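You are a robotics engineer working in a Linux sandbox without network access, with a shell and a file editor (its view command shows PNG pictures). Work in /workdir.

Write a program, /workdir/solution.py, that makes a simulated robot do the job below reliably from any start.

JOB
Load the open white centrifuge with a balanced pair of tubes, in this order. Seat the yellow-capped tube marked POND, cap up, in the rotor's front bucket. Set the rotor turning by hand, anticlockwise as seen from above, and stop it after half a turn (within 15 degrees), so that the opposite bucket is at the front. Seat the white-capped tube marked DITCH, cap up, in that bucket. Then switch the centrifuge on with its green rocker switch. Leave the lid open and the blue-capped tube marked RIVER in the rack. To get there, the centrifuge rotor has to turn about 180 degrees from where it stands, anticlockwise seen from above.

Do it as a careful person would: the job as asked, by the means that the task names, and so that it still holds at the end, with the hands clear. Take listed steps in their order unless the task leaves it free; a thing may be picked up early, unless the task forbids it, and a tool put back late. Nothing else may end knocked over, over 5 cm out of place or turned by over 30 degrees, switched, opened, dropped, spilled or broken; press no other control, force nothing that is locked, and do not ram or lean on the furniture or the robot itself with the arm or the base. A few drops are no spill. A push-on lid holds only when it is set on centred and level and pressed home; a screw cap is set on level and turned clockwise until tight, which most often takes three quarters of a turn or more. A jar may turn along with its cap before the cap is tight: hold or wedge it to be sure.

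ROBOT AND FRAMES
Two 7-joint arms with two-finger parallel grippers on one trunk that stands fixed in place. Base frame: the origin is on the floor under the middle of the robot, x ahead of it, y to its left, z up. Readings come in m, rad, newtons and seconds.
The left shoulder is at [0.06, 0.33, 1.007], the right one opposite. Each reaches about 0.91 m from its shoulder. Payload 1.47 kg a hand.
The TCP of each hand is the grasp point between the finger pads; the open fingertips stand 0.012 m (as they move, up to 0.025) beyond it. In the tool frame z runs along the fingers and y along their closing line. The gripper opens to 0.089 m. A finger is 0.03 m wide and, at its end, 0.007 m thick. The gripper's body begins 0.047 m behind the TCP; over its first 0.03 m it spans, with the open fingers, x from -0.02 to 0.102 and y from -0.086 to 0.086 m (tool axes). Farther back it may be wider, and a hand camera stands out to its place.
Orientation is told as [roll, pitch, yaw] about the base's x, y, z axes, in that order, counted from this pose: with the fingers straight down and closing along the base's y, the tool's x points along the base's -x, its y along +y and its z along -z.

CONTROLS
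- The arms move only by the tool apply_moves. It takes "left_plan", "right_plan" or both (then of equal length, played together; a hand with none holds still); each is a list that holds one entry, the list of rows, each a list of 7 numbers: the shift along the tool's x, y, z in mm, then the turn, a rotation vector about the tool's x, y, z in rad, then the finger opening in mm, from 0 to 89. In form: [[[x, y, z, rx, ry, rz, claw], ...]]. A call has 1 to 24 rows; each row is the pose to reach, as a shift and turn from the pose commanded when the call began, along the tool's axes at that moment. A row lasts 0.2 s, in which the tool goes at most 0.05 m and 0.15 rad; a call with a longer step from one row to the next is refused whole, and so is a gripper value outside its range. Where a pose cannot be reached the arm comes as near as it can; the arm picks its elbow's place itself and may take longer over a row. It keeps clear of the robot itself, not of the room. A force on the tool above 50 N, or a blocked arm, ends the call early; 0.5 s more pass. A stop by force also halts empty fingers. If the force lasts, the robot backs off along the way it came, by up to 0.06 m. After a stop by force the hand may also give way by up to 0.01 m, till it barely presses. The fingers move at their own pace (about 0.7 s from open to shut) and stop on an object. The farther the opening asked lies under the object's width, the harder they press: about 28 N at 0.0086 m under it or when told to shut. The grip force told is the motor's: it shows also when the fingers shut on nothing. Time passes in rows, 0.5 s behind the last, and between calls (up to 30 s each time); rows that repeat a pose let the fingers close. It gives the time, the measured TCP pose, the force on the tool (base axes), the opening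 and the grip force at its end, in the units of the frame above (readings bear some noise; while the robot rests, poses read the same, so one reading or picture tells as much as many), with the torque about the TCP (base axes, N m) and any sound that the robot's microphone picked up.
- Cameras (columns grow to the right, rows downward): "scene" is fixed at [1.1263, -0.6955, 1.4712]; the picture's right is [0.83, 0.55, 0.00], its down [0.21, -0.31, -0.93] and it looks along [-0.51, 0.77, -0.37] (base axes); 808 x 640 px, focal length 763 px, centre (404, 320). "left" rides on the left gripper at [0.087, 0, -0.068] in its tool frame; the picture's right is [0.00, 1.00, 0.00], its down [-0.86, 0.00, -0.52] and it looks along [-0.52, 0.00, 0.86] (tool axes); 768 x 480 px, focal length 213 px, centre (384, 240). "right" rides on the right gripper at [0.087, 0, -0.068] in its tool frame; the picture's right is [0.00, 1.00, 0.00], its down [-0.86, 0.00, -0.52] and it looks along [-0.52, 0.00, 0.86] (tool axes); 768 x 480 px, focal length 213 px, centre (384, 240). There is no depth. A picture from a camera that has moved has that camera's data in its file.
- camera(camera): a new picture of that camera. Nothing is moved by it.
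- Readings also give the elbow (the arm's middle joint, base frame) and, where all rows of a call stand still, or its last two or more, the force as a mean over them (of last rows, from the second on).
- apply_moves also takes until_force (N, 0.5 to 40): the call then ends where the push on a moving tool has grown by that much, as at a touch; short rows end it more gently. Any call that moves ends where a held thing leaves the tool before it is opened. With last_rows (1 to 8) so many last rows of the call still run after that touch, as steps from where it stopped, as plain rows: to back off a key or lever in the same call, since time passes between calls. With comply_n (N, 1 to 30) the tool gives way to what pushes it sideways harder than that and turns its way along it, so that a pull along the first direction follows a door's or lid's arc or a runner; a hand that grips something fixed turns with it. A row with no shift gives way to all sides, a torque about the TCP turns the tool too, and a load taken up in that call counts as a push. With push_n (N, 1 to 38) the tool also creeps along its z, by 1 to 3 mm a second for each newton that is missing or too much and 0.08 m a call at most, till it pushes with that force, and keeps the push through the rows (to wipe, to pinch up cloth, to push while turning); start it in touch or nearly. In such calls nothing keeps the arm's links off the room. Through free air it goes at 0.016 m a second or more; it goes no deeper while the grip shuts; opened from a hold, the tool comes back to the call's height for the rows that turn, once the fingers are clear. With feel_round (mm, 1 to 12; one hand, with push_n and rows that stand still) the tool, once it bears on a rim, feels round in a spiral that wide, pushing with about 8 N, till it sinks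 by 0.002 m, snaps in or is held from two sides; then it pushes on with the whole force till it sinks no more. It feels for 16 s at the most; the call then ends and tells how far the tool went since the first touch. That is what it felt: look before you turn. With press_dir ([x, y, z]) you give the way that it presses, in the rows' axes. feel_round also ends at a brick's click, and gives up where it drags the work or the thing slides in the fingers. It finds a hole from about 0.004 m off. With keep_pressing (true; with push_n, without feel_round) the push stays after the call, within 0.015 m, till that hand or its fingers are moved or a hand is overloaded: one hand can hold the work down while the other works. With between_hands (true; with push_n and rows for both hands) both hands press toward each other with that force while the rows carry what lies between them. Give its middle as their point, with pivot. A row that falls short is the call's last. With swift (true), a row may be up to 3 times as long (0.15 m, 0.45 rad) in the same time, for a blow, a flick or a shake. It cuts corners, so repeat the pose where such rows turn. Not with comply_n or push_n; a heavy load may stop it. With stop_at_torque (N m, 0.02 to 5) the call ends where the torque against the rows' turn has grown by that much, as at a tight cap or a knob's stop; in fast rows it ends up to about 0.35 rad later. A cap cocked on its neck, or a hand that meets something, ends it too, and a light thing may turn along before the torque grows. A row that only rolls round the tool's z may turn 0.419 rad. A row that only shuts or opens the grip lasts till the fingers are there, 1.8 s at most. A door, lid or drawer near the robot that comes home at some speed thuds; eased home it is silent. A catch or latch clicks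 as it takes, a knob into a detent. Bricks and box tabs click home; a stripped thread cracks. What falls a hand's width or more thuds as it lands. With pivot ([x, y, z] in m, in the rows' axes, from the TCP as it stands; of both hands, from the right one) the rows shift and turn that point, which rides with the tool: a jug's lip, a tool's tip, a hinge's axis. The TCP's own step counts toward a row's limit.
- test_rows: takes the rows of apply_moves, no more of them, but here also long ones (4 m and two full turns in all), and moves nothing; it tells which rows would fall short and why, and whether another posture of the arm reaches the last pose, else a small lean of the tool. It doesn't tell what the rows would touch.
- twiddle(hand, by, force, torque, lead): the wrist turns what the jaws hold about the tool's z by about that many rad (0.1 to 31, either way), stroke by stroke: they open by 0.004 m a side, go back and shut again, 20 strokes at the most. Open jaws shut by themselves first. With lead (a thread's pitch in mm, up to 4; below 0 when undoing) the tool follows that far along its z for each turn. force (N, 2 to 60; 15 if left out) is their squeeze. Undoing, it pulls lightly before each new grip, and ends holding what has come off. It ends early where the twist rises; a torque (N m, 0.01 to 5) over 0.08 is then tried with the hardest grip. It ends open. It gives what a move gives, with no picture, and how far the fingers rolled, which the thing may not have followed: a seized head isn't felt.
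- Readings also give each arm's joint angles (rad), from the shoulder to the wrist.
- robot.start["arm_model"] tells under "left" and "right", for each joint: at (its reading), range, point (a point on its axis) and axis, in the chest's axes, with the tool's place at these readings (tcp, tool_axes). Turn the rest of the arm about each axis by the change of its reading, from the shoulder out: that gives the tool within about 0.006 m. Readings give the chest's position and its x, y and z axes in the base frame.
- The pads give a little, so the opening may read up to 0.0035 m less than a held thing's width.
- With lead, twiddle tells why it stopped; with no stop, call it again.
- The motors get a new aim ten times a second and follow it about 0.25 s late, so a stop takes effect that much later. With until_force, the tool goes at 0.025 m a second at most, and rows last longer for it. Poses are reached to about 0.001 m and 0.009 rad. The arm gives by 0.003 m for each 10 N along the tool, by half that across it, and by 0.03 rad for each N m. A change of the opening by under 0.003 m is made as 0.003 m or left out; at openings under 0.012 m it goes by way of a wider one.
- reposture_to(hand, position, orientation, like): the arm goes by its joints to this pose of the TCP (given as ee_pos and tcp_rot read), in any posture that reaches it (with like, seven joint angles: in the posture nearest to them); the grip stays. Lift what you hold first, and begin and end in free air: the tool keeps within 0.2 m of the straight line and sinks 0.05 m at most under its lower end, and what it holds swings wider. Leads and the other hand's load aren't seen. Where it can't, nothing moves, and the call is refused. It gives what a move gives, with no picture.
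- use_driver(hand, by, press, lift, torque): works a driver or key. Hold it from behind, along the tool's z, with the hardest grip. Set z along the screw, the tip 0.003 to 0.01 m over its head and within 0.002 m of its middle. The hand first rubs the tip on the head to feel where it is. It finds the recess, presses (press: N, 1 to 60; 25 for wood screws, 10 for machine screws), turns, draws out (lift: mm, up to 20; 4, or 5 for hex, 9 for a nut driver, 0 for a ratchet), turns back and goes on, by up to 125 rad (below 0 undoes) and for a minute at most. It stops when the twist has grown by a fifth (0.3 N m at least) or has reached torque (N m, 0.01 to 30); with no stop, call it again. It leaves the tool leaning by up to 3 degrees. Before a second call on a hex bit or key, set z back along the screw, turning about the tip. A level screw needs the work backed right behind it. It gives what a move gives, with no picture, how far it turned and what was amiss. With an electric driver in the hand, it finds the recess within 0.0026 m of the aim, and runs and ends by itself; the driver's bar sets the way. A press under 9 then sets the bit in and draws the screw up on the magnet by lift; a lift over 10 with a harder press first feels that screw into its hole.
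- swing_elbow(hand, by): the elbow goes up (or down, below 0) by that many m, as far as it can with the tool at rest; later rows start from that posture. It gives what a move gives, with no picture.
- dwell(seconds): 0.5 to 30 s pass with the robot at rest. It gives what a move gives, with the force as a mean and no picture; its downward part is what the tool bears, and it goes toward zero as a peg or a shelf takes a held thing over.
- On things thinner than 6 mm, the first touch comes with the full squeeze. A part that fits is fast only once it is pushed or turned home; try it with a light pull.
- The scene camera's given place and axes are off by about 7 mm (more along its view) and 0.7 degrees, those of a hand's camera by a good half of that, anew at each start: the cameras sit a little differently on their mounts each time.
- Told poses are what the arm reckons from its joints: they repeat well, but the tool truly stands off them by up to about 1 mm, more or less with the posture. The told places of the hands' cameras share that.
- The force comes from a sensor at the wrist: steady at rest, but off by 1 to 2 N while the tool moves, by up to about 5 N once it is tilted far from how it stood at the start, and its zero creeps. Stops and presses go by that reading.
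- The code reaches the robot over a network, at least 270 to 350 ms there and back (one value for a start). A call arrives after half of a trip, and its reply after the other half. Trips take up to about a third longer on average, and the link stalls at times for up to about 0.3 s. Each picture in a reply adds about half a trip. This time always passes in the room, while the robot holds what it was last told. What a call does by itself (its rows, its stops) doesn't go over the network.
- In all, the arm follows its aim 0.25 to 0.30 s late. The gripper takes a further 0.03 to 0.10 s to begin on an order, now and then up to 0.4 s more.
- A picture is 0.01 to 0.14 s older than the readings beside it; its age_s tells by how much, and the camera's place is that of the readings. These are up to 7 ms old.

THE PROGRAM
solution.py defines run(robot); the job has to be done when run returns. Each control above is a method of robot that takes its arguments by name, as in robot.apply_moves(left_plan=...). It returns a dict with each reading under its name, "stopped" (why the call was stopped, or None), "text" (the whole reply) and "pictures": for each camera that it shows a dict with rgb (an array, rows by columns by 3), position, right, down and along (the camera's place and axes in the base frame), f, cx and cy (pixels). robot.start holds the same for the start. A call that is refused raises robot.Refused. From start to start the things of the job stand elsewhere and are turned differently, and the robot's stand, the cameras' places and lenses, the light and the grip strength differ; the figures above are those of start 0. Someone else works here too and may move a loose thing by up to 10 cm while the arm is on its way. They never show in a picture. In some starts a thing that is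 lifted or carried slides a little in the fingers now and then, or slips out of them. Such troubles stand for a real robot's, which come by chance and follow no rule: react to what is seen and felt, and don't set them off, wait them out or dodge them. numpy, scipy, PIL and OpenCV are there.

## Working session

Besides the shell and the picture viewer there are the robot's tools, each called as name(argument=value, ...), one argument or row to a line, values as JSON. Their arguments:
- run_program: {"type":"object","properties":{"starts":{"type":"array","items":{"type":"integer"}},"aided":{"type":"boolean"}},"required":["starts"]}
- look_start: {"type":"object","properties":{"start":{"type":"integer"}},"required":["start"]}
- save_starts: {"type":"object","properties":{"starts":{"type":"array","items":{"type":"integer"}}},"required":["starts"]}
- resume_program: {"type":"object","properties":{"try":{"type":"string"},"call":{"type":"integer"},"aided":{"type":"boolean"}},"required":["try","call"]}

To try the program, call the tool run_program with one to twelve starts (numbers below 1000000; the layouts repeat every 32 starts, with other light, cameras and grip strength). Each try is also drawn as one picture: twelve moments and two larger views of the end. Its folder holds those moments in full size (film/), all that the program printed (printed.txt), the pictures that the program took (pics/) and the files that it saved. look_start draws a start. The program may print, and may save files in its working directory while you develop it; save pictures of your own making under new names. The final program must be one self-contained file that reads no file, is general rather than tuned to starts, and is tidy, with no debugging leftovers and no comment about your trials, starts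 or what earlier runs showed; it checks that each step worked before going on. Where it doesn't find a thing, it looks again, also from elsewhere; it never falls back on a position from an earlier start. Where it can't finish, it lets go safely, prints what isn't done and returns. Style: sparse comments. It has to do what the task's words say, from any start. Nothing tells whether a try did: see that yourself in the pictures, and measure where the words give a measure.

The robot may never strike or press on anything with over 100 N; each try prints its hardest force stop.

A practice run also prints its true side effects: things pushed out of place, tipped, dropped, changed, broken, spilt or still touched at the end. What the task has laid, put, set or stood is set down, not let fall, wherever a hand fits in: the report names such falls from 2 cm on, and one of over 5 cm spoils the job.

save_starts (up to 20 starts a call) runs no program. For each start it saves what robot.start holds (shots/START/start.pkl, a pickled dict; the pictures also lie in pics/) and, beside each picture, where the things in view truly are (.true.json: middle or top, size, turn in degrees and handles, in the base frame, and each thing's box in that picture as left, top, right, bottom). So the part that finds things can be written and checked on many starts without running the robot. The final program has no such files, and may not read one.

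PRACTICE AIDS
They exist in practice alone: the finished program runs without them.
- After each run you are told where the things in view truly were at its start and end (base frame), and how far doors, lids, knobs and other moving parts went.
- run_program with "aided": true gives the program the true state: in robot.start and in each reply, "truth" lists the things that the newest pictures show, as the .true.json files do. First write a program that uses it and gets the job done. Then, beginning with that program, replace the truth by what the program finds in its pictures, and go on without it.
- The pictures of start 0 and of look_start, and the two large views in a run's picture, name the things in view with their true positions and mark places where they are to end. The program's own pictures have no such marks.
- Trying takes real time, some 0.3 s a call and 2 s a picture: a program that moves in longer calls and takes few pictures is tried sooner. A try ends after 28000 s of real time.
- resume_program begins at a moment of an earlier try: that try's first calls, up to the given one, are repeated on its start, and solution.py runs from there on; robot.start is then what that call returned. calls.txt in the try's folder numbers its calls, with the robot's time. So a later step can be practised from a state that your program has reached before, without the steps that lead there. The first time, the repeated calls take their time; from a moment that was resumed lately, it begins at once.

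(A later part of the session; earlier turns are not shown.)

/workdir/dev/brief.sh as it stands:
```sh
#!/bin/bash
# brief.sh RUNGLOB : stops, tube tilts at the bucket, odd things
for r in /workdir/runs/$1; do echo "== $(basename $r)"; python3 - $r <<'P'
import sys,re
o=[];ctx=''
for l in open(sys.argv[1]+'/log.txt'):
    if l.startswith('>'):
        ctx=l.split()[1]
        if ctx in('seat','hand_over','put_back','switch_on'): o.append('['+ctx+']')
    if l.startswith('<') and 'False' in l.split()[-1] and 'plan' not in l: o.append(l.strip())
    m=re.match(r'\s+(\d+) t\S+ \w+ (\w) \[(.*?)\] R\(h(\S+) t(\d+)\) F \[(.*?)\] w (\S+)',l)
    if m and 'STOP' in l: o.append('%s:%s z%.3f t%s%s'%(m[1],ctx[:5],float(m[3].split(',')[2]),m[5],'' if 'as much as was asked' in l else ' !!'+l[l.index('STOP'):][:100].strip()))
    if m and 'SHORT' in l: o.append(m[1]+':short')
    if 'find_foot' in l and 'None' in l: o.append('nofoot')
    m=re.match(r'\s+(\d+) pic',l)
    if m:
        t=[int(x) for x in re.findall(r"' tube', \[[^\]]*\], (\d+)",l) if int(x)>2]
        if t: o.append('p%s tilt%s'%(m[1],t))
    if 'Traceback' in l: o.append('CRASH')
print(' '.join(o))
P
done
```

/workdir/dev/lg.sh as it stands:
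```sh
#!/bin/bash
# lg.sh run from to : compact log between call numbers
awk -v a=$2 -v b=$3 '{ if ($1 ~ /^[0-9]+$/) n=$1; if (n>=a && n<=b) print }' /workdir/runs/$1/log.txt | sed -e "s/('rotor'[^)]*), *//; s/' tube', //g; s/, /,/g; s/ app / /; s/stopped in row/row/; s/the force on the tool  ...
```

run_program(
  starts=[8,10,11,13,14,17,18,19,20,21,2,5],
  aided=true,
)

```text
start 8: the program ran to its end; ended at 244 s after 119 calls; force stops 0; side effects: none; picture: runs/021_start8/film.png
truly, at the start (base frame, m): centrifuge tube middle [0.777, -0.109, 0.973], turned -90.0 degrees; centrifuge rotor middle [0.84, 0.22, 1.041], turned to 0.0 degrees (shut 0.0, open 180.0); centrifuge tube middle [0.777, -0.193, 0.973], turned -90.0 degrees; centrifuge power switch middle [0.576, 0.055, 0.975], turned to -7.0 degrees (shut -7.0, open 7.0); centrifuge stop button middle [0.568, 0.13, 0.968], slid to -0.0 (shut 0.0, open 0.004); centrifuge start button middle [0.568, 0.19, 0.968], slid to -0.0 (shut 0.0, open 0.004); centrifuge time dial middle [0.562, 0.29, 0.972], turned to 0.0 degrees (shut 0.0, open 180.0); centrifuge speed dial middle [0.57, 0.38, 0.978], turned to 0.0 degrees (shut 0.0, open 180.0)
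truly, at the end (base frame, m): centrifuge tube middle [0.95, 0.218, 1.079], turned 95.0 degrees; centrifuge front bucket top [0.95, 0.219, 1.02], turned 89.0 degrees; centrifuge rotor middle [0.84, 0.22, 1.041], turned to 179.4 degrees (shut 0.0, open 180.0); centrifuge tube middle [0.73, 0.223, 1.079], turned 56.0 degrees; centrifuge power switch middle [0.576, 0.055, 0.975], turned to 7.0 degrees (shut -7.0, open 7.0); centrifuge time dial middle [0.562, 0.29, 0.972], turned to 0.0 degrees (shut 0.0, open 180.0); centrifuge speed dial middle [0.57, 0.38, 0.978], turned to 0.0 degrees (shut 0.0, open 180.0); centrifuge start button middle [0.568, 0.19, 0.968], slid to -0.0 (shut 0.0, open 0.004); centrifuge stop button middle [0.568, 0.13, 0.968], slid to -0.0 (shut 0.0, open 0.004)
truly, parts that move: centrifuge rotor turns from 0 (shut) to 180 (open) degrees: 0 at the start, 0 to 179.4 on the way, 179.4 at the end; centrifuge power switch turns from -7 (shut) to 7 (open) degrees: -7 at the start, -7 to 7 on the way, 7 at the end; centrifuge stop button slides from 0 (shut) to 4 (open) mm: -0 at the start, -0 to -0 on the way, -0 at the end; centrifuge start button slides from 0 (shut) to 4 (open) mm: -0 at the start, -0 to -0 on the way, -0 at the end; centrifuge time dial turns from 0 (shut) to 180 (open) degrees: 0 at the start, 0 to 0 on the way, 0 at the end; centrifuge speed dial turns from 0 (shut) to 180 (open) degrees: 0 at the start, 0 to 0 on the way, 0 at the end; centrifuge lid turns from 0 (shut) to 85 (open) degrees: 85 at the start, 85 to 85 on the way, 85 at the end; photometer wavelength dial turns from 0 (shut) to 240 (open) degrees: 0 at the start, 0 to 0 on the way, 0 at the end
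Done.

start 10: the program ran to its end; ended at 134 s after 70 calls; force stops 0; side effects: none; picture: runs/021_start10/film.png
truly, at the start (base frame, m): centrifuge tube middle [0.508, -0.059, 0.973], turned -90.0 degrees; centrifuge front bucket top [0.73, 0.27, 1.02], turned -90.0 degrees; centrifuge rotor middle [0.84, 0.27, 1.041], turned to 0.0 degrees (shut 0.0, open 180.0); centrifuge tube middle [0.508, -0.143, 0.973], turned -90.0 degrees; centrifuge back bucket top [0.95, 0.27, 1.02], turned -90.0 degrees; centrifuge power switch middle [0.576, 0.105, 0.975], turned to -7.0 degrees (shut -7.0, open 7.0); centrifuge tube middle [0.508, -0.017, 0.973], turned -90.0 degrees; centrifuge stop button middle [0.568, 0.18, 0.968], slid to -0.0 (shut 0.0, open 0.004); centrifuge start button middle [0.568, 0.24, 0.968], slid to -0.0 (shut 0.0, open 0.004); tube rack middle [0.508, -0.08, 0.935], turned -90.0 degrees; centrifuge time dial middle [0.562, 0.34, 0.972], turned to 0.0 degrees (shut 0.0, open 180.0); centrifuge speed dial middle [0.57, 0.43, 0.978], turned to 0.0 degrees (shut 0.0, open 180.0)
truly, at the end (base frame, m): centrifuge tube middle [0.508, -0.057, 0.973], turned -90.0 degrees; centrifuge front bucket top [0.73, 0.27, 1.02], turned -90.0 degrees; centrifuge rotor middle [0.84, 0.27, 1.041], turned to 0.0 degrees (shut 0.0, open 180.0); centrifuge tube middle [0.508, -0.143, 0.973], turned -90.0 degrees; centrifuge back bucket top [0.95, 0.27, 1.02], turned -90.0 degrees; centrifuge power switch middle [0.576, 0.105, 0.975], turned to -7.0 degrees (shut -7.0, open 7.0); centrifuge time dial middle [0.562, 0.34, 0.972], turned to 0.0 degrees (shut 0.0, open 180.0); centrifuge start button middle [0.568, 0.24, 0.968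], slid to -0.0 (shut 0.0, open 0.004); centrifuge stop button middle [0.568, 0.18, 0.968], slid to -0.0 (shut 0.0, open 0.004); centrifuge speed dial middle [0.57, 0.43, 0.978], turned to 0.0 degrees (shut 0.0, open 180.0); photometer wavelength dial middle [0.643, -0.305, 0.975], turned to 0.0 degrees (shut 0.0, open 240.0)
truly, parts that move: centrifuge rotor turns from 0 (shut) to 180 (open) degrees: 0 at the start, 0 to 0 on the way, 0 at the end; centrifuge power switch turns from -7 (shut) to 7 (open) degrees: -7 at the start, -7 to -7 on the way, -7 at the end; centrifuge stop button slides from 0 (shut) to 4 (open) mm: -0 at the start, -0 to -0 on the way, -0 at the end; centrifuge start button slides from 0 (shut) to 4 (open) mm: -0 at the start, -0 to -0 on the way, -0 at the end; centrifuge time dial turns from 0 (shut) to 180 (open) degrees: 0 at the start, 0 to 0 on the way, 0 at the end; centrifuge speed dial turns from 0 (shut) to 180 (open) degrees: 0 at the start, 0 to 0 on the way, 0 at the end; photometer wavelength dial turns from 0 (shut) to 240 (open) degrees: 0 at the start, 0 to 0 on the way, 0 at the end; centrifuge lid turns from 0 (shut) to 85 (open) degrees: 85 at the start, 85 to 85 on the way, 85 at the end
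Stopped: the yellow tube could not be taken from the rack. Not done: seat the yellow tube; turn the rotor by half a turn; seat the white tube; check the load; switch the centrifuge on.

start 11: the program ran to its end; ended at 187 s after 83 calls; force stops 0; side effects: none; picture: runs/021_start11/film.png
truly, at the start (base frame, m): centrifuge tube middle [0.655, -0.059, 0.973], turned -90.0 degrees; centrifuge rotor middle [0.84, 0.27, 1.041], turned to 0.0 degrees (shut 0.0, open 180.0); centrifuge tube middle [0.655, -0.143, 0.973], turned -90.0 degrees; centrifuge back bucket top [0.95, 0.27, 1.02], turned -90.0 degrees; centrifuge power switch middle [0.576, 0.105, 0.975], turned to -7.0 degrees (shut -7.0, open 7.0); centrifuge tube middle [0.655, -0.017, 0.973], turned -90.0 degrees; tube rack middle [0.655, -0.08, 0.935], turned -90.0 degrees; photometer wavelength dial middle [0.643, -0.305, 0.975], turned to 0.0 degrees (shut 0.0, open 240.0); centrifuge stop button middle [0.568, 0.18, 0.968], slid to -0.0 (shut 0.0, open 0.004)
truly, at the end (base frame, m): centrifuge tube middle [0.949, 0.27, 1.079], turned 90.0 degrees; centrifuge front bucket top [0.95, 0.27, 1.02], turned 90.0 degrees; centrifuge rotor middle [0.84, 0.27, 1.041], turned to 180.0 degrees (shut 0.0, open 180.0); centrifuge tube middle [0.73, 0.269, 1.079], turned -92.0 degrees; centrifuge power switch middle [0.576, 0.105, 0.975], turned to 7.0 degrees (shut -7.0, open 7.0); centrifuge time dial middle [0.562, 0.34, 0.972], turned to 0.0 degrees (shut 0.0, open 180.0); centrifuge start button middle [0.568, 0.24, 0.968], slid to -0.0 (shut 0.0, open 0.004); centrifuge stop button middle [0.568, 0.18, 0.968], slid to -0.0 (shut 0.0, open 0.004); centrifuge speed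 dial middle [0.57, 0.43, 0.978], turned to 0.0 degrees (shut 0.0, open 180.0); photometer wavelength dial middle [0.643, -0.305, 0.975], turned to 0.0 degrees (shut 0.0, open 240.0)
truly, parts that move: centrifuge rotor turns from 0 (shut) to 180 (open) degrees: 0 at the start, 0 to 180 on the way, 180 at the end; centrifuge power switch turns from -7 (shut) to 7 (open) degrees: -7 at the start, -7 to 7 on the way, 7 at the end; photometer wavelength dial turns from 0 (shut) to 240 (open) degrees: 0 at the start, 0 to 0 on the way, 0 at the end; centrifuge stop button slides from 0 (shut) to 4 (open) mm: -0 at the start, -0 to -0 on the way, -0 at the end; centrifuge time dial turns from 0 (shut) to 180 (open) degrees: 0 at the start, 0 to 0 on the way, 0 at the end; centrifuge start button slides from 0 (shut) to 4 (open) mm: -0 at the start, -0 to -0 on the way, -0 at the end; centrifuge speed dial turns from 0 (shut) to 180 (open) degrees: 0 at the start, 0 to 0 on the way, 0 at the end; centrifuge lid turns from 0 (shut) to 85 (open) degrees: 85 at the start, 85 to 85 on the way, 85 at the end
Done.

start 13: the program ran to its end; ended at 185 s after 85 calls; force stops 0; side effects: none; picture: runs/021_start13/film.png
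truly, at the start (base frame, m): centrifuge tube middle [0.64, -0.159, 0.973], turned -90.0 degrees; centrifuge rotor middle [0.84, 0.17, 1.041], turned to 0.0 degrees (shut 0.0, open 180.0); centrifuge tube middle [0.64, -0.243, 0.973], turned -90.0 degrees; centrifuge back bucket top [0.95, 0.17, 1.02], turned -90.0 degrees; centrifuge power switch middle [0.576, 0.005, 0.975], turned to -7.0 degrees (shut -7.0, open 7.0); centrifuge start button middle [0.568, 0.14, 0.968], slid to -0.0 (shut 0.0, open 0.004); centrifuge stop button middle [0.568, 0.08, 0.968], slid to -0.0 (shut 0.0, open 0.004); centrifuge time dial middle [0.562, 0.24, 0.972], turned to 0.0 degrees (shut 0.0, open 180.0); centrifuge speed dial middle [0.57, 0.33, 0.978], turned to 0.0 degrees (shut 0.0, open 180.0); centrifuge tube middle [0.64, -0.117, 0.973], turned -90.0 degrees; tube rack middle [0.64, -0.18, 0.935], turned -90.0 degrees
truly, at the end (base frame, m): centrifuge tube middle [0.949, 0.169, 1.079], turned 90.0 degrees; centrifuge front bucket top [0.95, 0.169, 1.02], turned 89.0 degrees; centrifuge rotor middle [0.84, 0.17, 1.041], turned to 179.2 degrees (shut 0.0, open 180.0); centrifuge tube middle [0.73, 0.172, 1.079], turned -69.0 degrees; centrifuge power switch middle [0.576, 0.005, 0.975], turned to 7.0 degrees (shut -7.0, open 7.0); centrifuge speed dial middle [0.57, 0.33, 0.978], turned to 0.0 degrees (shut 0.0, open 180.0); centrifuge time dial middle [0.562, 0.24, 0.972], turned to 0.0 degrees (shut 0.0, open 180.0); centrifuge start button middle [0.568, 0.14, 0.968], slid to -0.0 (shut 0.0, open 0.004)
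truly, parts that move: centrifuge rotor turns from 0 (shut) to 180 (open) degrees: 0 at the start, -0.1 to 179.2 on the way, 179.2 at the end; centrifuge power switch turns from -7 (shut) to 7 (open) degrees: -7 at the start, -7 to 7 on the way, 7 at the end; centrifuge start button slides from 0 (shut) to 4 (open) mm: -0 at the start, -0 to -0 on the way, -0 at the end; centrifuge stop button slides from 0 (shut) to 4 (open) mm: -0 at the start, -0 to -0 on the way, -0 at the end; centrifuge time dial turns from 0 (shut) to 180 (open) degrees: 0 at the start, 0 to 0 on the way, 0 at the end; centrifuge speed dial turns from 0 (shut) to 180 (open) degrees: 0 at the start, 0 to 0 on the way, 0 at the end; centrifuge lid turns from 0 (shut) to 85 (open) degrees: 85 at the start, 85 to 85 on the way, 85 at the end; photometer wavelength dial turns from 0 (shut) to 240 (open) degrees: 0 at the start, 0 to 0 on the way, 0 at the end
Done.

start 14: the program ran to its end; ended at 177 s after 83 calls; force stops 0; side effects: none; picture: runs/021_start14/film.png
truly, at the start (base frame, m): centrifuge tube middle [0.632, -0.059, 0.973], turned -90.0 degrees; centrifuge rotor middle [0.84, 0.27, 1.041], turned to 0.0 degrees (shut 0.0, open 180.0); centrifuge tube middle [0.632, -0.143, 0.973], turned -90.0 degrees; centrifuge back bucket top [0.95, 0.27, 1.02], turned -90.0 degrees; centrifuge power switch middle [0.576, 0.105, 0.975], turned to -7.0 degrees (shut -7.0, open 7.0); centrifuge stop button middle [0.568, 0.18, 0.968], slid to -0.0 (shut 0.0, open 0.004); centrifuge start button middle [0.568, 0.24, 0.968], slid to -0.0 (shut 0.0, open 0.004); centrifuge time dial middle [0.562, 0.34, 0.972], turned to 0.0 degrees (shut 0.0, open 180.0); centrifuge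 tube middle [0.632, -0.017, 0.973], turned -90.0 degrees; centrifuge speed dial middle [0.57, 0.43, 0.978], turned to 0.0 degrees (shut 0.0, open 180.0)
truly, at the end (base frame, m): centrifuge tube middle [0.949, 0.267, 1.079], turned 89.0 degrees; centrifuge front bucket top [0.95, 0.267, 1.02], turned 89.0 degrees; centrifuge rotor middle [0.84, 0.27, 1.041], turned to 178.6 degrees (shut 0.0, open 180.0); centrifuge tube middle [0.731, 0.272, 1.079], turned -90.0 degrees; centrifuge power switch middle [0.576, 0.105, 0.975], turned to 7.0 degrees (shut -7.0, open 7.0); centrifuge time dial middle [0.562, 0.34, 0.972], turned to 0.0 degrees (shut 0.0, open 180.0); centrifuge start button middle [0.568, 0.24, 0.968], slid to -0.0 (shut 0.0, open 0.004); centrifuge stop button middle [0.568, 0.18, 0.968], slid to -0.0 (shut 0.0, open 0.004); centrifuge speed dial middle [0.57, 0.43, 0.978], turned to 0.0 degrees (shut 0.0, open 180.0); photometer wavelength dial middle [0.643, -0.305, 0.975], turned to 0.0 degrees (shut 0.0, open 240.0)
truly, parts that move: centrifuge rotor turns from 0 (shut) to 180 (open) degrees: 0 at the start, -0.4 to 178.6 on the way, 178.6 at the end; centrifuge power switch turns from -7 (shut) to 7 (open) degrees: -7 at the start, -7 to 7 on the way, 7 at the end; centrifuge stop button slides from 0 (shut) to 4 (open) mm: -0 at the start, -0 to -0 on the way, -0 at the end; centrifuge start button slides from 0 (shut) to 4 (open) mm: -0 at the start, -0 to -0 on the way, -0 at the end; centrifuge time dial turns from 0 (shut) to 180 (open) degrees: 0 at the start, 0 to 0 on the way, 0 at the end; centrifuge speed dial turns from 0 (shut) to 180 (open) degrees: 0 at the start, 0 to 0 on the way, 0 at the end; photometer wavelength dial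 turns from 0 (shut) to 240 (open) degrees: 0 at the start, 0 to 0 on the way, 0 at the end; centrifuge lid turns from 0 (shut) to 85 (open) degrees: 85 at the start, 85 to 85 on the way, 85 at the end
Done.

start 17: the program ran to its end; ended at 188 s after 88 calls; force stops 0; side effects: none; picture: runs/021_start17/film.png
truly, at the start (base frame, m): centrifuge tube middle [0.768, -0.109, 0.973], turned -90.0 degrees; centrifuge front bucket top [0.78, 0.22, 1.02], turned -90.0 degrees; centrifuge rotor middle [0.89, 0.22, 1.041], turned to 0.0 degrees (shut 0.0, open 180.0); centrifuge tube middle [0.768, -0.193, 0.973], turned -90.0 degrees; centrifuge back bucket top [1.0, 0.22, 1.02], turned -90.0 degrees; centrifuge power switch middle [0.626, 0.055, 0.975], turned to -7.0 degrees (shut -7.0, open 7.0); centrifuge stop button middle [0.618, 0.13, 0.968], slid to -0.0 (shut 0.0, open 0.004); centrifuge start button middle [0.618, 0.19, 0.968], slid to -0.0 (shut 0.0, open 0.004); centrifuge time dial middle [0.612, 0.29, 0.972], turned to 0.0 degrees (shut 0.0, open 180.0); centrifuge speed dial middle [0.62, 0.38, 0.978], turned to 0.0 degrees (shut 0.0, open 180.0)
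truly, at the end (base frame, m): centrifuge tube middle [1.0, 0.217, 1.079], turned 99.0 degrees; centrifuge front bucket top [1.0, 0.218, 1.02], turned 89.0 degrees; centrifuge rotor middle [0.89, 0.22, 1.041], turned to 178.7 degrees (shut 0.0, open 180.0); centrifuge tube middle [0.78, 0.223, 1.079], turned -63.0 degrees; centrifuge back bucket top [0.78, 0.222, 1.02], turned 89.0 degrees; centrifuge power switch middle [0.626, 0.055, 0.975], turned to 7.0 degrees (shut -7.0, open 7.0); centrifuge time dial middle [0.612, 0.29, 0.972], turned to 0.0 degrees (shut 0.0, open 180.0); centrifuge speed dial middle [0.62, 0.38, 0.978], turned to 0.0 degrees (shut 0.0, open 180.0); centrifuge start button middle [0.618, 0.19, 0.968], slid to -0.0 (shut 0.0, open 0.004)
truly, parts that move: centrifuge rotor turns from 0 (shut) to 180 (open) degrees: 0 at the start, -0.1 to 178.7 on the way, 178.7 at the end; centrifuge power switch turns from -7 (shut) to 7 (open) degrees: -7 at the start, -7 to 7 on the way, 7 at the end; centrifuge stop button slides from 0 (shut) to 4 (open) mm: -0 at the start, -0 to -0 on the way, -0 at the end; centrifuge start button slides from 0 (shut) to 4 (open) mm: -0 at the start, -0 to -0 on the way, -0 at the end; centrifuge time dial turns from 0 (shut) to 180 (open) degrees: 0 at the start, 0 to 0 on the way, 0 at the end; centrifuge speed dial turns from 0 (shut) to 180 (open) degrees: 0 at the start, 0 to 0 on the way, 0 at the end; centrifuge lid turns from 0 (shut) to 85 (open) degrees: 85 at the start, 85 to 85 on the way, 85 at the end; photometer wavelength dial turns from 0 (shut) to 240 (open) degrees: 0 at the start, 0 to 0 on the way, 0 at the end
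Done.

start 18: the program ran to its end; ended at 133 s after 58 calls; force stops 0; side effects: none; picture: runs/021_start18/film.png
truly, at the start (base frame, m): centrifuge tube middle [0.59, -0.121, 0.973], turned -90.0 degrees; centrifuge rotor middle [0.84, 0.17, 1.041], turned to 0.0 degrees (shut 0.0, open 180.0); centrifuge tube middle [0.59, -0.205, 0.973], turned -90.0 degrees; centrifuge power switch middle [0.576, 0.005, 0.975], turned to -7.0 degrees (shut -7.0, open 7.0); centrifuge tube middle [0.59, -0.079, 0.973], turned -90.0 degrees; tube rack middle [0.59, -0.142, 0.935], turned -90.0 degrees; centrifuge stop button middle [0.568, 0.08, 0.968], slid to -0.0 (shut 0.0, open 0.004); centrifuge start button middle [0.568, 0.14, 0.968], slid to -0.0 (shut 0.0, open 0.004); centrifuge time dial middle [0.562, 0.24, 0.972], turned to 0.0 degrees (shut 0.0, open 180.0); photometer wavelength dial middle [0.643, -0.405, 0.975], turned to 0.0 degrees (shut 0.0, open 240.0)
truly, at the end (base frame, m): centrifuge tube middle [0.95, 0.167, 1.079], turned 79.0 degrees; centrifuge front bucket top [0.95, 0.168, 1.02], turned 89.0 degrees; centrifuge rotor middle [0.84, 0.17, 1.041], turned to 178.7 degrees (shut 0.0, open 180.0); centrifuge tube middle [0.59, -0.205, 0.973], turned -90.0 degrees; centrifuge power switch middle [0.576, 0.005, 0.975], turned to -7.0 degrees (shut -7.0, open 7.0); centrifuge speed dial middle [0.57, 0.33, 0.978], turned to 0.0 degrees (shut 0.0, open 180.0); centrifuge time dial middle [0.562, 0.24, 0.972], turned to 0.0 degrees (shut 0.0, open 180.0); centrifuge start button middle [0.568, 0.14, 0.968], slid to -0.0 (shut 0.0, open 0.004)
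truly, parts that move: centrifuge rotor turns from 0 (shut) to 180 (open) degrees: 0 at the start, -0.5 to 178.7 on the way, 178.7 at the end; centrifuge power switch turns from -7 (shut) to 7 (open) degrees: -7 at the start, -7 to -7 on the way, -7 at the end; centrifuge stop button slides from 0 (shut) to 4 (open) mm: -0 at the start, -0 to -0 on the way, -0 at the end; centrifuge start button slides from 0 (shut) to 4 (open) mm: -0 at the start, -0 to -0 on the way, -0 at the end; centrifuge time dial turns from 0 (shut) to 180 (open) degrees: 0 at the start, 0 to 0 on the way, 0 at the end; photometer wavelength dial turns from 0 (shut) to 240 (open) degrees: 0 at the start, 0 to 0 on the way, 0 at the end; centrifuge speed dial turns from 0 (shut) to 180 (open) degrees: 0 at the start, 0 to 0 on the way, 0 at the end; centrifuge lid turns from 0 (shut) to 85 (open) degrees: 85 at the start, 85 to 85 on the way, 85 at the end
Stopped: the left hand cannot reach [ 0.58 -0.2   1.07]. Not done: seat the white tube; check the load; switch the centrifuge on.

start 19: the program ran to its end; ended at 181 s after 83 calls; force stops 0; side effects: none; picture: runs/021_start19/film.png
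truly, at the start (base frame, m): centrifuge tube middle [0.686, -0.059, 0.973], turned -90.0 degrees; centrifuge rotor middle [0.89, 0.27, 1.041], turned to 0.0 degrees (shut 0.0, open 180.0); centrifuge tube middle [0.686, -0.143, 0.973], turned -90.0 degrees; centrifuge back bucket top [1.0, 0.27, 1.02], turned -90.0 degrees; centrifuge power switch middle [0.626, 0.105, 0.975], turned to -7.0 degrees (shut -7.0, open 7.0); centrifuge stop button middle [0.618, 0.18, 0.968], slid to -0.0 (shut 0.0, open 0.004); centrifuge start button middle [0.618, 0.24, 0.968], slid to -0.0 (shut 0.0, open 0.004); centrifuge tube middle [0.686, -0.017, 0.973], turned -90.0 degrees; centrifuge time dial middle [0.612, 0.34, 0.972], turned to 0.0 degrees (shut 0.0, open 180.0); tube rack middle [0.686, -0.08, 0.935], turned -90.0 degrees; photometer wavelength dial middle [0.693, -0.305, 0.975], turned to 0.0 degrees (shut 0.0, open 240.0)
truly, at the end (base frame, m): centrifuge tube middle [0.999, 0.27, 1.079], turned 90.0 degrees; centrifuge front bucket top [1.0, 0.269, 1.02], turned 90.0 degrees; centrifuge rotor middle [0.89, 0.27, 1.041], turned to 179.7 degrees (shut 0.0, open 180.0); centrifuge tube middle [0.78, 0.272, 1.079], turned -80.0 degrees; centrifuge power switch middle [0.626, 0.105, 0.975], turned to 7.0 degrees (shut -7.0, open 7.0); centrifuge time dial middle [0.612, 0.34, 0.972], turned to 0.0 degrees (shut 0.0, open 180.0); centrifuge start button middle [0.618, 0.24, 0.968], slid to -0.0 (shut 0.0, open 0.004)
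truly, parts that move: centrifuge rotor turns from 0 (shut) to 180 (open) degrees: 0 at the start, 0 to 179.7 on the way, 179.7 at the end; centrifuge power switch turns from -7 (shut) to 7 (open) degrees: -7 at the start, -7 to 7 on the way, 7 at the end; centrifuge stop button slides from 0 (shut) to 4 (open) mm: -0 at the start, -0 to -0 on the way, -0 at the end; centrifuge start button slides from 0 (shut) to 4 (open) mm: -0 at the start, -0 to -0 on the way, -0 at the end; centrifuge time dial turns from 0 (shut) to 180 (open) degrees: 0 at the start, 0 to 0 on the way, 0 at the end; photometer wavelength dial turns from 0 (shut) to 240 (open) degrees: 0 at the start, 0 to 0 on the way, 0 at the end; centrifuge speed dial turns from 0 (shut) to 180 (open) degrees: 0 at the start, 0 to 0 on the way, 0 at the end; centrifuge lid turns from 0 (shut) to 85 (open) degrees: 85 at the start, 85 to 85 on the way, 85 at the end
Done.

start 20: the program ran to its end; ended at 186 s after 86 calls; force stops 0; side effects: none; picture: runs/021_start20/film.png
truly, at the start (base frame, m): centrifuge tube middle [0.675, -0.109, 0.973], turned -90.0 degrees; centrifuge rotor middle [0.84, 0.22, 1.041], turned to 0.0 degrees (shut 0.0, open 180.0); centrifuge tube middle [0.675, -0.193, 0.973], turned -90.0 degrees; centrifuge back bucket top [0.95, 0.22, 1.02], turned -90.0 degrees; centrifuge power switch middle [0.576, 0.055, 0.975], turned to -7.0 degrees (shut -7.0, open 7.0); centrifuge stop button middle [0.568, 0.13, 0.968], slid to -0.0 (shut 0.0, open 0.004); centrifuge start button middle [0.568, 0.19, 0.968], slid to -0.0 (shut 0.0, open 0.004)
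truly, at the end (base frame, m): centrifuge tube middle [0.949, 0.221, 1.079], turned 91.0 degrees; centrifuge front bucket top [0.95, 0.22, 1.02], turned 90.0 degrees; centrifuge rotor middle [0.84, 0.22, 1.041], turned to 180.0 degrees (shut 0.0, open 180.0); centrifuge tube middle [0.731, 0.22, 1.079], turned -73.0 degrees; centrifuge power switch middle [0.576, 0.055, 0.975], turned to 7.0 degrees (shut -7.0, open 7.0); centrifuge time dial middle [0.562, 0.29, 0.972], turned to 0.0 degrees (shut 0.0, open 180.0); centrifuge speed dial middle [0.57, 0.38, 0.978], turned to 0.0 degrees (shut 0.0, open 180.0); centrifuge start button middle [0.568, 0.19, 0.968], slid to -0.0 (shut 0.0, open 0.004); centrifuge stop button middle [0.568, 0.13, 0.968], slid to -0.0 (shut 0.0, open 0.004)
truly, parts that move: centrifuge rotor turns from 0 (shut) to 180 (open) degrees: 0 at the start, 0 to 180 on the way, 180 at the end; centrifuge power switch turns from -7 (shut) to 7 (open) degrees: -7 at the start, -7 to 7 on the way, 7 at the end; centrifuge stop button slides from 0 (shut) to 4 (open) mm: -0 at the start, -0 to -0 on the way, -0 at the end; centrifuge start button slides from 0 (shut) to 4 (open) mm: -0 at the start, -0 to -0 on the way, -0 at the end; centrifuge time dial turns from 0 (shut) to 180 (open) degrees: 0 at the start, 0 to 0 on the way, 0 at the end; centrifuge speed dial turns from 0 (shut) to 180 (open) degrees: 0 at the start, 0 to 0 on the way, 0 at the end; centrifuge lid turns from 0 (shut) to 85 (open) degrees: 85 at the start, 85 to 85 on the way, 85 at the end; photometer wavelength dial turns from 0 (shut) to 240 (open) degrees: 0 at the start, 0 to 0 on the way, 0 at the end
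Done.

start 21: the program ran to its end; ended at 189 s after 89 calls; force stops 0; side effects: none; picture: runs/021_start21/film.png
truly, at the start (base frame, m): centrifuge tube middle [0.753, -0.109, 0.973], turned -90.0 degrees; centrifuge rotor middle [0.89, 0.22, 1.041], turned to 0.0 degrees (shut 0.0, open 180.0); centrifuge tube middle [0.753, -0.193, 0.973], turned -90.0 degrees; centrifuge back bucket top [1.0, 0.22, 1.02], turned -90.0 degrees; centrifuge power switch middle [0.626, 0.055, 0.975], turned to -7.0 degrees (shut -7.0, open 7.0); centrifuge start button middle [0.618, 0.19, 0.968], slid to -0.0 (shut 0.0, open 0.004); centrifuge stop button middle [0.618, 0.13, 0.968], slid to -0.0 (shut 0.0, open 0.004); centrifuge time dial middle [0.612, 0.29, 0.972], turned to 0.0 degrees (shut 0.0, open 180.0); centrifuge speed dial middle [0.62, 0.38, 0.978], turned to 0.0 degrees (shut 0.0, open 180.0)
truly, at the end (base frame, m): centrifuge tube middle [1.0, 0.218, 1.079], turned 99.0 degrees; centrifuge front bucket top [1.0, 0.219, 1.02], turned 89.0 degrees; centrifuge rotor middle [0.89, 0.22, 1.041], turned to 179.3 degrees (shut 0.0, open 180.0); centrifuge tube middle [0.78, 0.222, 1.079], turned -62.0 degrees; centrifuge power switch middle [0.626, 0.055, 0.975], turned to 7.0 degrees (shut -7.0, open 7.0); centrifuge time dial middle [0.612, 0.29, 0.972], turned to 0.0 degrees (shut 0.0, open 180.0); centrifuge speed dial middle [0.62, 0.38, 0.978], turned to 0.0 degrees (shut 0.0, open 180.0); centrifuge start button middle [0.618, 0.19, 0.968], slid to -0.0 (shut 0.0, open 0.004)
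truly, parts that move: centrifuge rotor turns from 0 (shut) to 180 (open) degrees: 0 at the start, 0 to 179.3 on the way, 179.3 at the end; centrifuge power switch turns from -7 (shut) to 7 (open) degrees: -7 at the start, -7 to 7 on the way, 7 at the end; centrifuge start button slides from 0 (shut) to 4 (open) mm: -0 at the start, -0 to -0 on the way, -0 at the end; centrifuge stop button slides from 0 (shut) to 4 (open) mm: -0 at the start, -0 to -0 on the way, -0 at the end; centrifuge time dial turns from 0 (shut) to 180 (open) degrees: 0 at the start, 0 to 0 on the way, 0 at the end; centrifuge speed dial turns from 0 (shut) to 180 (open) degrees: 0 at the start, 0 to 0 on the way, 0 at the end; centrifuge lid turns from 0 (shut) to 85 (open) degrees: 85 at the start, 85 to 85 on the way, 85 at the end; photometer wavelength dial turns from 0 (shut) to 240 (open) degrees: 0 at the start, 0 to 0 on the way, 0 at the end
Done.

start 2: the program ran to its end; ended at 192 s after 86 calls; force stops 0; side effects: none; picture: runs/021_start2/film.png
truly, at the start (base frame, m): centrifuge tube middle [0.598, -0.109, 0.973], turned -90.0 degrees; centrifuge rotor middle [0.89, 0.22, 1.041], turned to 0.0 degrees (shut 0.0, open 180.0); centrifuge tube middle [0.598, -0.193, 0.973], turned -90.0 degrees; centrifuge back bucket top [1.0, 0.22, 1.02], turned -90.0 degrees; centrifuge power switch middle [0.626, 0.055, 0.975], turned to -7.0 degrees (shut -7.0, open 7.0); centrifuge tube middle [0.598, -0.067, 0.973], turned -90.0 degrees; centrifuge stop button middle [0.618, 0.13, 0.968], slid to -0.0 (shut 0.0, open 0.004); tube rack middle [0.598, -0.13, 0.935], turned -90.0 degrees; centrifuge start button middle [0.618, 0.19, 0.968], slid to -0.0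 (shut 0.0, open 0.004); centrifuge time dial middle [0.612, 0.29, 0.972], turned to 0.0 degrees (shut 0.0, open 180.0); centrifuge speed dial middle [0.62, 0.38, 0.978], turned to 0.0 degrees (shut 0.0, open 180.0)
truly, at the end (base frame, m): centrifuge tube middle [1.001, 0.217, 1.079], turned 111.0 degrees; centrifuge front bucket top [1.0, 0.218, 1.02], turned 89.0 degrees; centrifuge rotor middle [0.89, 0.22, 1.041], turned to 178.8 degrees (shut 0.0, open 180.0); centrifuge tube middle [0.78, 0.224, 1.079], turned -90.0 degrees; centrifuge power switch middle [0.626, 0.055, 0.975], turned to 7.0 degrees (shut -7.0, open 7.0); centrifuge time dial middle [0.612, 0.29, 0.972], turned to 0.0 degrees (shut 0.0, open 180.0); centrifuge speed dial middle [0.62, 0.38, 0.978], turned to 0.0 degrees (shut 0.0, open 180.0); centrifuge start button middle [0.618, 0.19, 0.968], slid to -0.0 (shut 0.0, open 0.004)
truly, parts that move: centrifuge rotor turns from 0 (shut) to 180 (open) degrees: 0 at the start, -0.2 to 178.8 on the way, 178.8 at the end; centrifuge power switch turns from -7 (shut) to 7 (open) degrees: -7 at the start, -7 to 7 on the way, 7 at the end; centrifuge stop button slides from 0 (shut) to 4 (open) mm: -0 at the start, -0 to -0 on the way, -0 at the end; centrifuge start button slides from 0 (shut) to 4 (open) mm: -0 at the start, -0 to -0 on the way, -0 at the end; centrifuge time dial turns from 0 (shut) to 180 (open) degrees: 0 at the start, 0 to 0 on the way, 0 at the end; centrifuge speed dial turns from 0 (shut) to 180 (open) degrees: 0 at the start, 0 to 0 on the way, 0 at the end; centrifuge lid turns from 0 (shut) to 85 (open) degrees: 85 at the start, 85 to 85 on the way, 85 at the end; photometer wavelength dial turns from 0 (shut) to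 240 (open) degrees: 0 at the start, 0 to 0 on the way, 0 at the end
Done.

start 5: the program ran to its end; ended at 191 s after 86 calls; force stops 0; side effects: none; picture: runs/021_start5/film.png
truly, at the start (base frame, m): centrifuge tube middle [0.323, -0.406, 0.973], turned -135.0 degrees; centrifuge front bucket top [0.707, -0.325, 1.02], turned -135.0 degrees; centrifuge rotor middle [0.785, -0.403, 1.041], turned to 0.0 degrees (shut 0.0, open 180.0); centrifuge tube middle [0.264, -0.466, 0.973], turned -135.0 degrees; centrifuge back bucket top [0.863, -0.48, 1.02], turned -135.0 degrees; centrifuge power switch middle [0.482, -0.333, 0.975], turned to -7.0 degrees (shut -7.0, open 7.0); centrifuge stop button middle [0.529, -0.274, 0.968], slid to -0.0 (shut 0.0, open 0.004); centrifuge start button middle [0.572, -0.232, 0.968], slid to -0.0 (shut 0.0, open 0.004); centrifuge tube middle [0.353, -0.377, 0.973], turned -135.0 degrees; centrifuge time dial middle [0.638, -0.157, 0.972], turned to 0.0 degrees (shut 0.0, open 180.0); tube rack middle [0.308, -0.421, 0.935], turned -135.0 degrees
truly, at the end (base frame, m): centrifuge tube middle [0.863, -0.478, 1.079], turned 60.0 degrees; centrifuge front bucket top [0.863, -0.481, 1.02], turned 45.0 degrees; centrifuge rotor middle [0.785, -0.403, 1.041], turned to 180.0 degrees (shut 0.0, open 180.0); centrifuge tube middle [0.708, -0.326, 1.079], turned -80.0 degrees; centrifuge back bucket top [0.707, -0.325, 1.02], turned 45.0 degrees; centrifuge power switch middle [0.481, -0.333, 0.975], turned to 7.0 degrees (shut -7.0, open 7.0); centrifuge tube middle [0.353, -0.377, 0.973], turned -135.0 degrees; centrifuge stop button middle [0.529, -0.274, 0.968], slid to -0.0 (shut 0.0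, open 0.004); tube rack middle [0.308, -0.421, 0.935], turned -135.0 degrees; centrifuge start button middle [0.572, -0.232, 0.968], slid to -0.0 (shut 0.0, open 0.004)
truly, parts that move: centrifuge rotor turns from 0 (shut) to 180 (open) degrees: 0 at the start, -0.2 to 180 on the way, 180 at the end; centrifuge power switch turns from -7 (shut) to 7 (open) degrees: -7 at the start, -7 to 7 on the way, 7 at the end; centrifuge stop button slides from 0 (shut) to 4 (open) mm: -0 at the start, -0 to -0 on the way, -0 at the end; centrifuge start button slides from 0 (shut) to 4 (open) mm: -0 at the start, -0 to -0 on the way, -0 at the end; centrifuge time dial turns from 0 (shut) to 180 (open) degrees: 0 at the start, 0 to 0 on the way, 0 at the end; centrifuge speed dial turns from 0 (shut) to 180 (open) degrees: 0 at the start, 0 to 0 on the way, 0 at the end; centrifuge lid turns from 0 (shut) to 85 (open) degrees: 85 at the start, 85 to 85 on the way, 85 at the end; photometer wavelength dial turns from 0 (shut) to 240 (open) degrees: 0 at the start, 0 to 0 on the way, 0 at the end
Done.
```

```bash
cd /workdir; dev/brief.sh '021*'
```

```text
== 021_start10
[seat] < take False < take False < take False < take False < take False
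== 021_start11
[seat] 20:lower z1.111 t64 [seat] 65:lower z1.112 t65 [switch_on]
== 021_start13
[seat] 20:lower z1.112 t64 [seat] 65:lower z1.112 t63 [switch_on]
== 021_start14
[seat] 20:lower z1.109 t65 [seat] 66:lower z1.111 t65 [switch_on]
== 021_start17
[seat] 22:lower z1.112 t64 [seat] 70:lower z1.113 t65 [switch_on]
== 021_start18
[seat] 21:lower z1.111 t65 [seat] 56:short 57:short
== 021_start19
[seat] 20:lower z1.111 t65 [seat] p63 tilt[4] 65:lower z1.112 t68 [switch_on]
== 021_start2
[seat] p19 tilt[21] p21 tilt[4] 24:lower z1.124 t82 [seat] 69:lower z1.111 t64 [switch_on]
== 021_start20
[seat] 22:lower z1.111 t64 [seat] 69:lower z1.110 t65 [switch_on]
== 021_start21
[seat] 22:lower z1.112 t64 [seat] p67 tilt[3] 70:lower z1.113 t67 [switch_on]
== 021_start5
2:prepa z1.296 t49 !!STOP stopped in row 9 (left hand): the arm was blocked (upper arm on something outside); the co 2:prepa z1.297 t49 !!STOP stopped in row 9 (left hand): the arm was blocked (upper arm on something outside); the co [seat] 20:lower z1.115 t31 [seat] 67:lower z1.112 t65 [switch_on]
== 021_start8
[seat] 21:lower z1.111 t65 [seat] [hand_over] nofoot < take False nofoot 87:take z1.255 t64 100:lower z1.110 t64 [switch_on]
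```

```bash
cd /workdir; dev/lg.sh 021_start10 7 22 170 | grep -v "find_rotor\|mount_e"; echo; dev/lg.sh 021_start18 52 58 330 | grep -v "find_rotor\|mount_e\|-> None\|pic"; echo; grep -E "^  [12] " runs/021_start5/log.txt | cut -c1-250;  grep -E "^  [12] " runs/016_start5/log.txt | cut -c1-200
```

```text
 7 t16.0 l [0.4096,-0.0234,1.2003] R(h-30 t55) F [0.3,0.4,0.1] w 0.0887 q [0.7,-0.5,0.1,2.3,-0.5,0.5,0.7] 
 8 pic left [([0.508,-0.059,0.973],0),([0.508,-0.143,0.973],0),([0.508,-0.017,0.973],0)]
 find_rack () -> (0.7582,Frame([ 0.5114 -0.0817 0.9117] 89.6))
 find_cap (yellow) -> [0.5109,-0.0612,1.0337]
 find_cap (white) -> [0.5114,-0.1456,1.0337]
 find_tubes () -> {yellow: [0.5109,-0.0612,1.0337],white: [0.5114,-0.1456,1.0337],blue: [0.5118,-0.0187,1.0337]}
> plan_grasp ([0.5109,-0.0612,1.0337],([0.5114,-0.1456,1.0337],[0.5118,-0.0187,1.0337]))
< plan_grasp (left,R(h-0 t64),0.0290,False)
 9 t18.9 l [0.5033,-0.061,1.2013] R(h-1 t64) F [0.4,0.2,-0.2] w 0.0319 q [0.3,-0.1,0.6,1.9,-1.1,0.9,1.5] 
> take (left,yellow,[0.5109,-0.0612,1.0337],R(h-0 t64),0.0290,[0.0,0.0,0.064])
 10 t20.6 l [0.5025,-0.0619,1.0721] R(h-0 t64) F [0.3,0.1,-0.2] w 0.0319 q [0.3,0.0,0.6,2.1,-1.4,0.8,1.9] 
 11 pic left [([0.508,-0.059,0.973],0),([0.508,-0.143,0.973],0),([0.508,-0.017,0.973],0)]
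 find_cap (yellow) -> [0.5111,-0.0596,1.0337]
 12 t22.3 l [0.5045,-0.0586,1.0729] R(h-0 t64) F [0.6,0.2,0.0] w 0.0319 q [0.3,0.0,0.6,2.1,-1.4,0.8,1.9] 
 13 t23.4 l [0.5047,-0.0593,1.0718] R(h-0 t64) F [0.4,0.2,0.0] w 0.0319 q [0.3,0.0,0.6,2.1,-1.4,0.8,1.9] 
 14 t29.1 l [0.5034,-0.0597,1.0082] R(h-0 t63) F [0.5,0.1,0.0] w 0.0319 q [0.3,0.1,0.6,2.1,-1.6,0.9,2.0] 
 15 pic left [([0.508,-0.059,0.973],0),([0.508,-0.143,0.973],0),([0.508,-0.017,0.973],0)]
 find_cap (yellow) -> [0.5108,-0.0595,1.0337]
 16 t31.4 l [0.5035,-0.0597,1.0086] R(h-0 t64) F [0.7,0.2,0.4] w 0.0192 q [0.3,0.1,0.6,2.1,-1.6,0.9,2.0] 
 17 t32.9 l [0.5035,-0.0597,1.0086] R(h-0 t64) F [0.6,0.1,-0.1] w 0.0319 q [0.3,0.1,0.6,2.1,-1.6,0.9,2.0] 
 18 t36.0 l [0.5029,-0.0602,1.0723] R(h-0 t64) F [0.4,0.1,-0.2] w 0.0319 q [0.3,0.0,0.6,2.1,-1.4,0.8,1.9] 
< take False
 19 t37.7 l [0.5023,-0.0604,1.2018] R(h-0 t63) F [0.7,0.0,-0.3] w 0.0319 q [0.3,-0.1,0.6,1.9,-1.1,0.9,1.5] 
 20 t39.6 l [0.4112,-0.0232,1.1996] R(h-30 t55) F [0.7,0.1,-0.2] w 0.0887 q [0.7,-0.5,0.1,2.3,-0.4,0.5,0.6] 
 21 pic left [([0.508,-0.059,0.973],0),([0.508,-0.143,0.973],0),([0.508,-0.017,0.973],0)]
 find_rack () -> (0.7843,Frame([ 0.5114 -0.0815 0.9117] 89.6))
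 find_cap (yellow) -> [0.5109,-0.0619,1.0337]
 find_cap (white) -> [0.5113,-0.1454,1.0337]
 find_tubes () -> {yellow: [0.5109,-0.0619,1.0337],white: [0.5113,-0.1454,1.0337],blue: [0.5118,-0.0185,1.0337]}
> plan_grasp ([0.5109,-0.0619,1.0337],([0.5113,-0.1454,1.0337],[0.5118,-0.0185,1.0337]))
< plan_grasp (left,R(h-0 t64),0.0290,False)
 22 t42.3 l [0.5034,-0.0618,1.2033] R(h-1 t64) F [0.6,0.4,-0.1] w 0.0319 q [0.3,-0.1,0.6,1.9,-1.1,0.9,1.5] 
> take (left,yellow,[0.5109,-0.0619,1.0337],R(h-0 t64),0.0290,[0.0,0.0,0.064])

 find_cap (yellow) -> [0.9469,0.1686,1.1363]
> seat (white)
 53 t123.5 l [0.4862,-0.0796,1.1988] R(h-31 t55) F [0.6,-0.6,0.2] w 0.0889 q [0.3,-0.2,0.5,2.0,-0.3,0.4,0.5] 
 find_rack () -> (0.8987,Frame([ 0.5878 -0.1377 0.9081] 89.5))
 find_cap (white) -> [0.5886,-0.2031,1.0301]
 find_tubes () -> {white: [0.5886,-0.2031,1.0301],blue: [0.5884,-0.0747,1.0301]}
> plan_grasp ([0.5886,-0.2031,1.0301],([0.5884,-0.0747,1.0301]))
< plan_grasp (left,R(h-1 t64),0.0290,False)
 55 t126.3 l [0.5775,-0.1969,1.1979] R(h-1 t64) F [1.1,-1.1,0.3] w 0.0324 q [0.6,0.6,0.7,1.1,-1.4,1.2,1.4] 
> take (left,white,[0.5886,-0.2031,1.0301],R(h-1 t64),0.0290,[0.0,0.0,0.064])
 56 t127.6 l [0.5774,-0.1968,1.1952] R(h-1 t64) F [1.0,-0.8,0.0] w 0.0324 q [0.6,0.6,0.7,1.1,-1.4,1.2,1.4] [('SHORT','row 1 (row 1: the arm would meet the other arm; short by 0.03 m and 0.0 rad)')] 
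 57 t128.7 l [0.5773,-0.1969,1.1951] R(h-1 t64) F [1.1,-0.8,0.0] w 0.0324 q [0.6,0.6,0.7,1.1,-1.4,1.2,1.4] [('SHORT','row 1 (row 1: the arm would meet the other arm; short by 0.018 m and 0.0 rad)')] 
> withdraw ()
 58 t132.4 l [0.3289,0.2894,1.2969] R(h0 t50) F [0.9,-1.0,-0.3] w 0.0889 q [0.5,-1.1,-0.0,2.2,-0.4,1.2,0.4] 

  1 t3.3 app l [0.3182, -0.0433, 1.2098] R(h0 t0) F [-0.3, -0.1, 0.1] w 0.0888 q [0.9, 0.0, 0.1, 1.3, 0.0, 1.8, 1.0]   
  1 t3.3 app r [0.1778, -0.2663, 1.3285] R(h-0 t0) F [-0.1, 0.0, -0.1] w 0.0888 q [-0.3, -0.7, 0.2, 1.4, 0.2, 2.4, -0.0]   
  2 t6.3 app l [0.332, 0.2857, 1.2964] R(h-0 t49) F [0.3, 0.2, 0.0] w 0.0888 q [0.9, -1.1, -0.1, 2.2, -0.7, 1.4, 0.7] STOP stopped in row 9 (left hand): the arm was blocked (upper arm on something outside); the co  
  2 t6.3 app r [0.328, -0.2898, 1.2969] R(h0 t49) F [0.3, -0.2, 0.1] w 0.0888 q [-0.4, -1.2, 0.2, 2.2, 0.3, 1.2, -0.2] STOP stopped in row 9 (left hand): the arm was blocked (upper arm on something outside); the co  
  1 t3.4 app l [0.3182, -0.0432, 1.2096] R(h0 t0) F [-0.1, -0.2, 0.0] w 0.0888 q [0.9, 0.0, 0.1, 1.3, 0.0, 1.8, 1.0]   
  1 t3.4 app r [0.1778, -0.2667, 1.3284] R(h-0 t0) F [-0.1, -0.4, -0.5] w 0.0888 q [-0.3, -0.7, 0.2, 1.4, 0.2, 2.4, -0.0]   
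  2 t6.3 app l [0.3314, 0.2861, 1.2969] R(h-1 t49) F [0.1, -0.2, -0.1] w 0.0888 q [0.9, -1.1, -0.1, 2.2, -0.7, 1.4, 0.7] STOP stopped in row 9 (left hand): the arm was blocked (upper arm on something 
  2 t6.3 app r [0.3283, -0.289, 1.2968] R(h0 t49) F [0.4, -0.3, 0.0] w 0.0888 q [-0.3, -1.2, 0.2, 2.2, 0.3, 1.2, -0.2] STOP stopped in row 9 (left hand): the arm was blocked (upper arm on something ou
```

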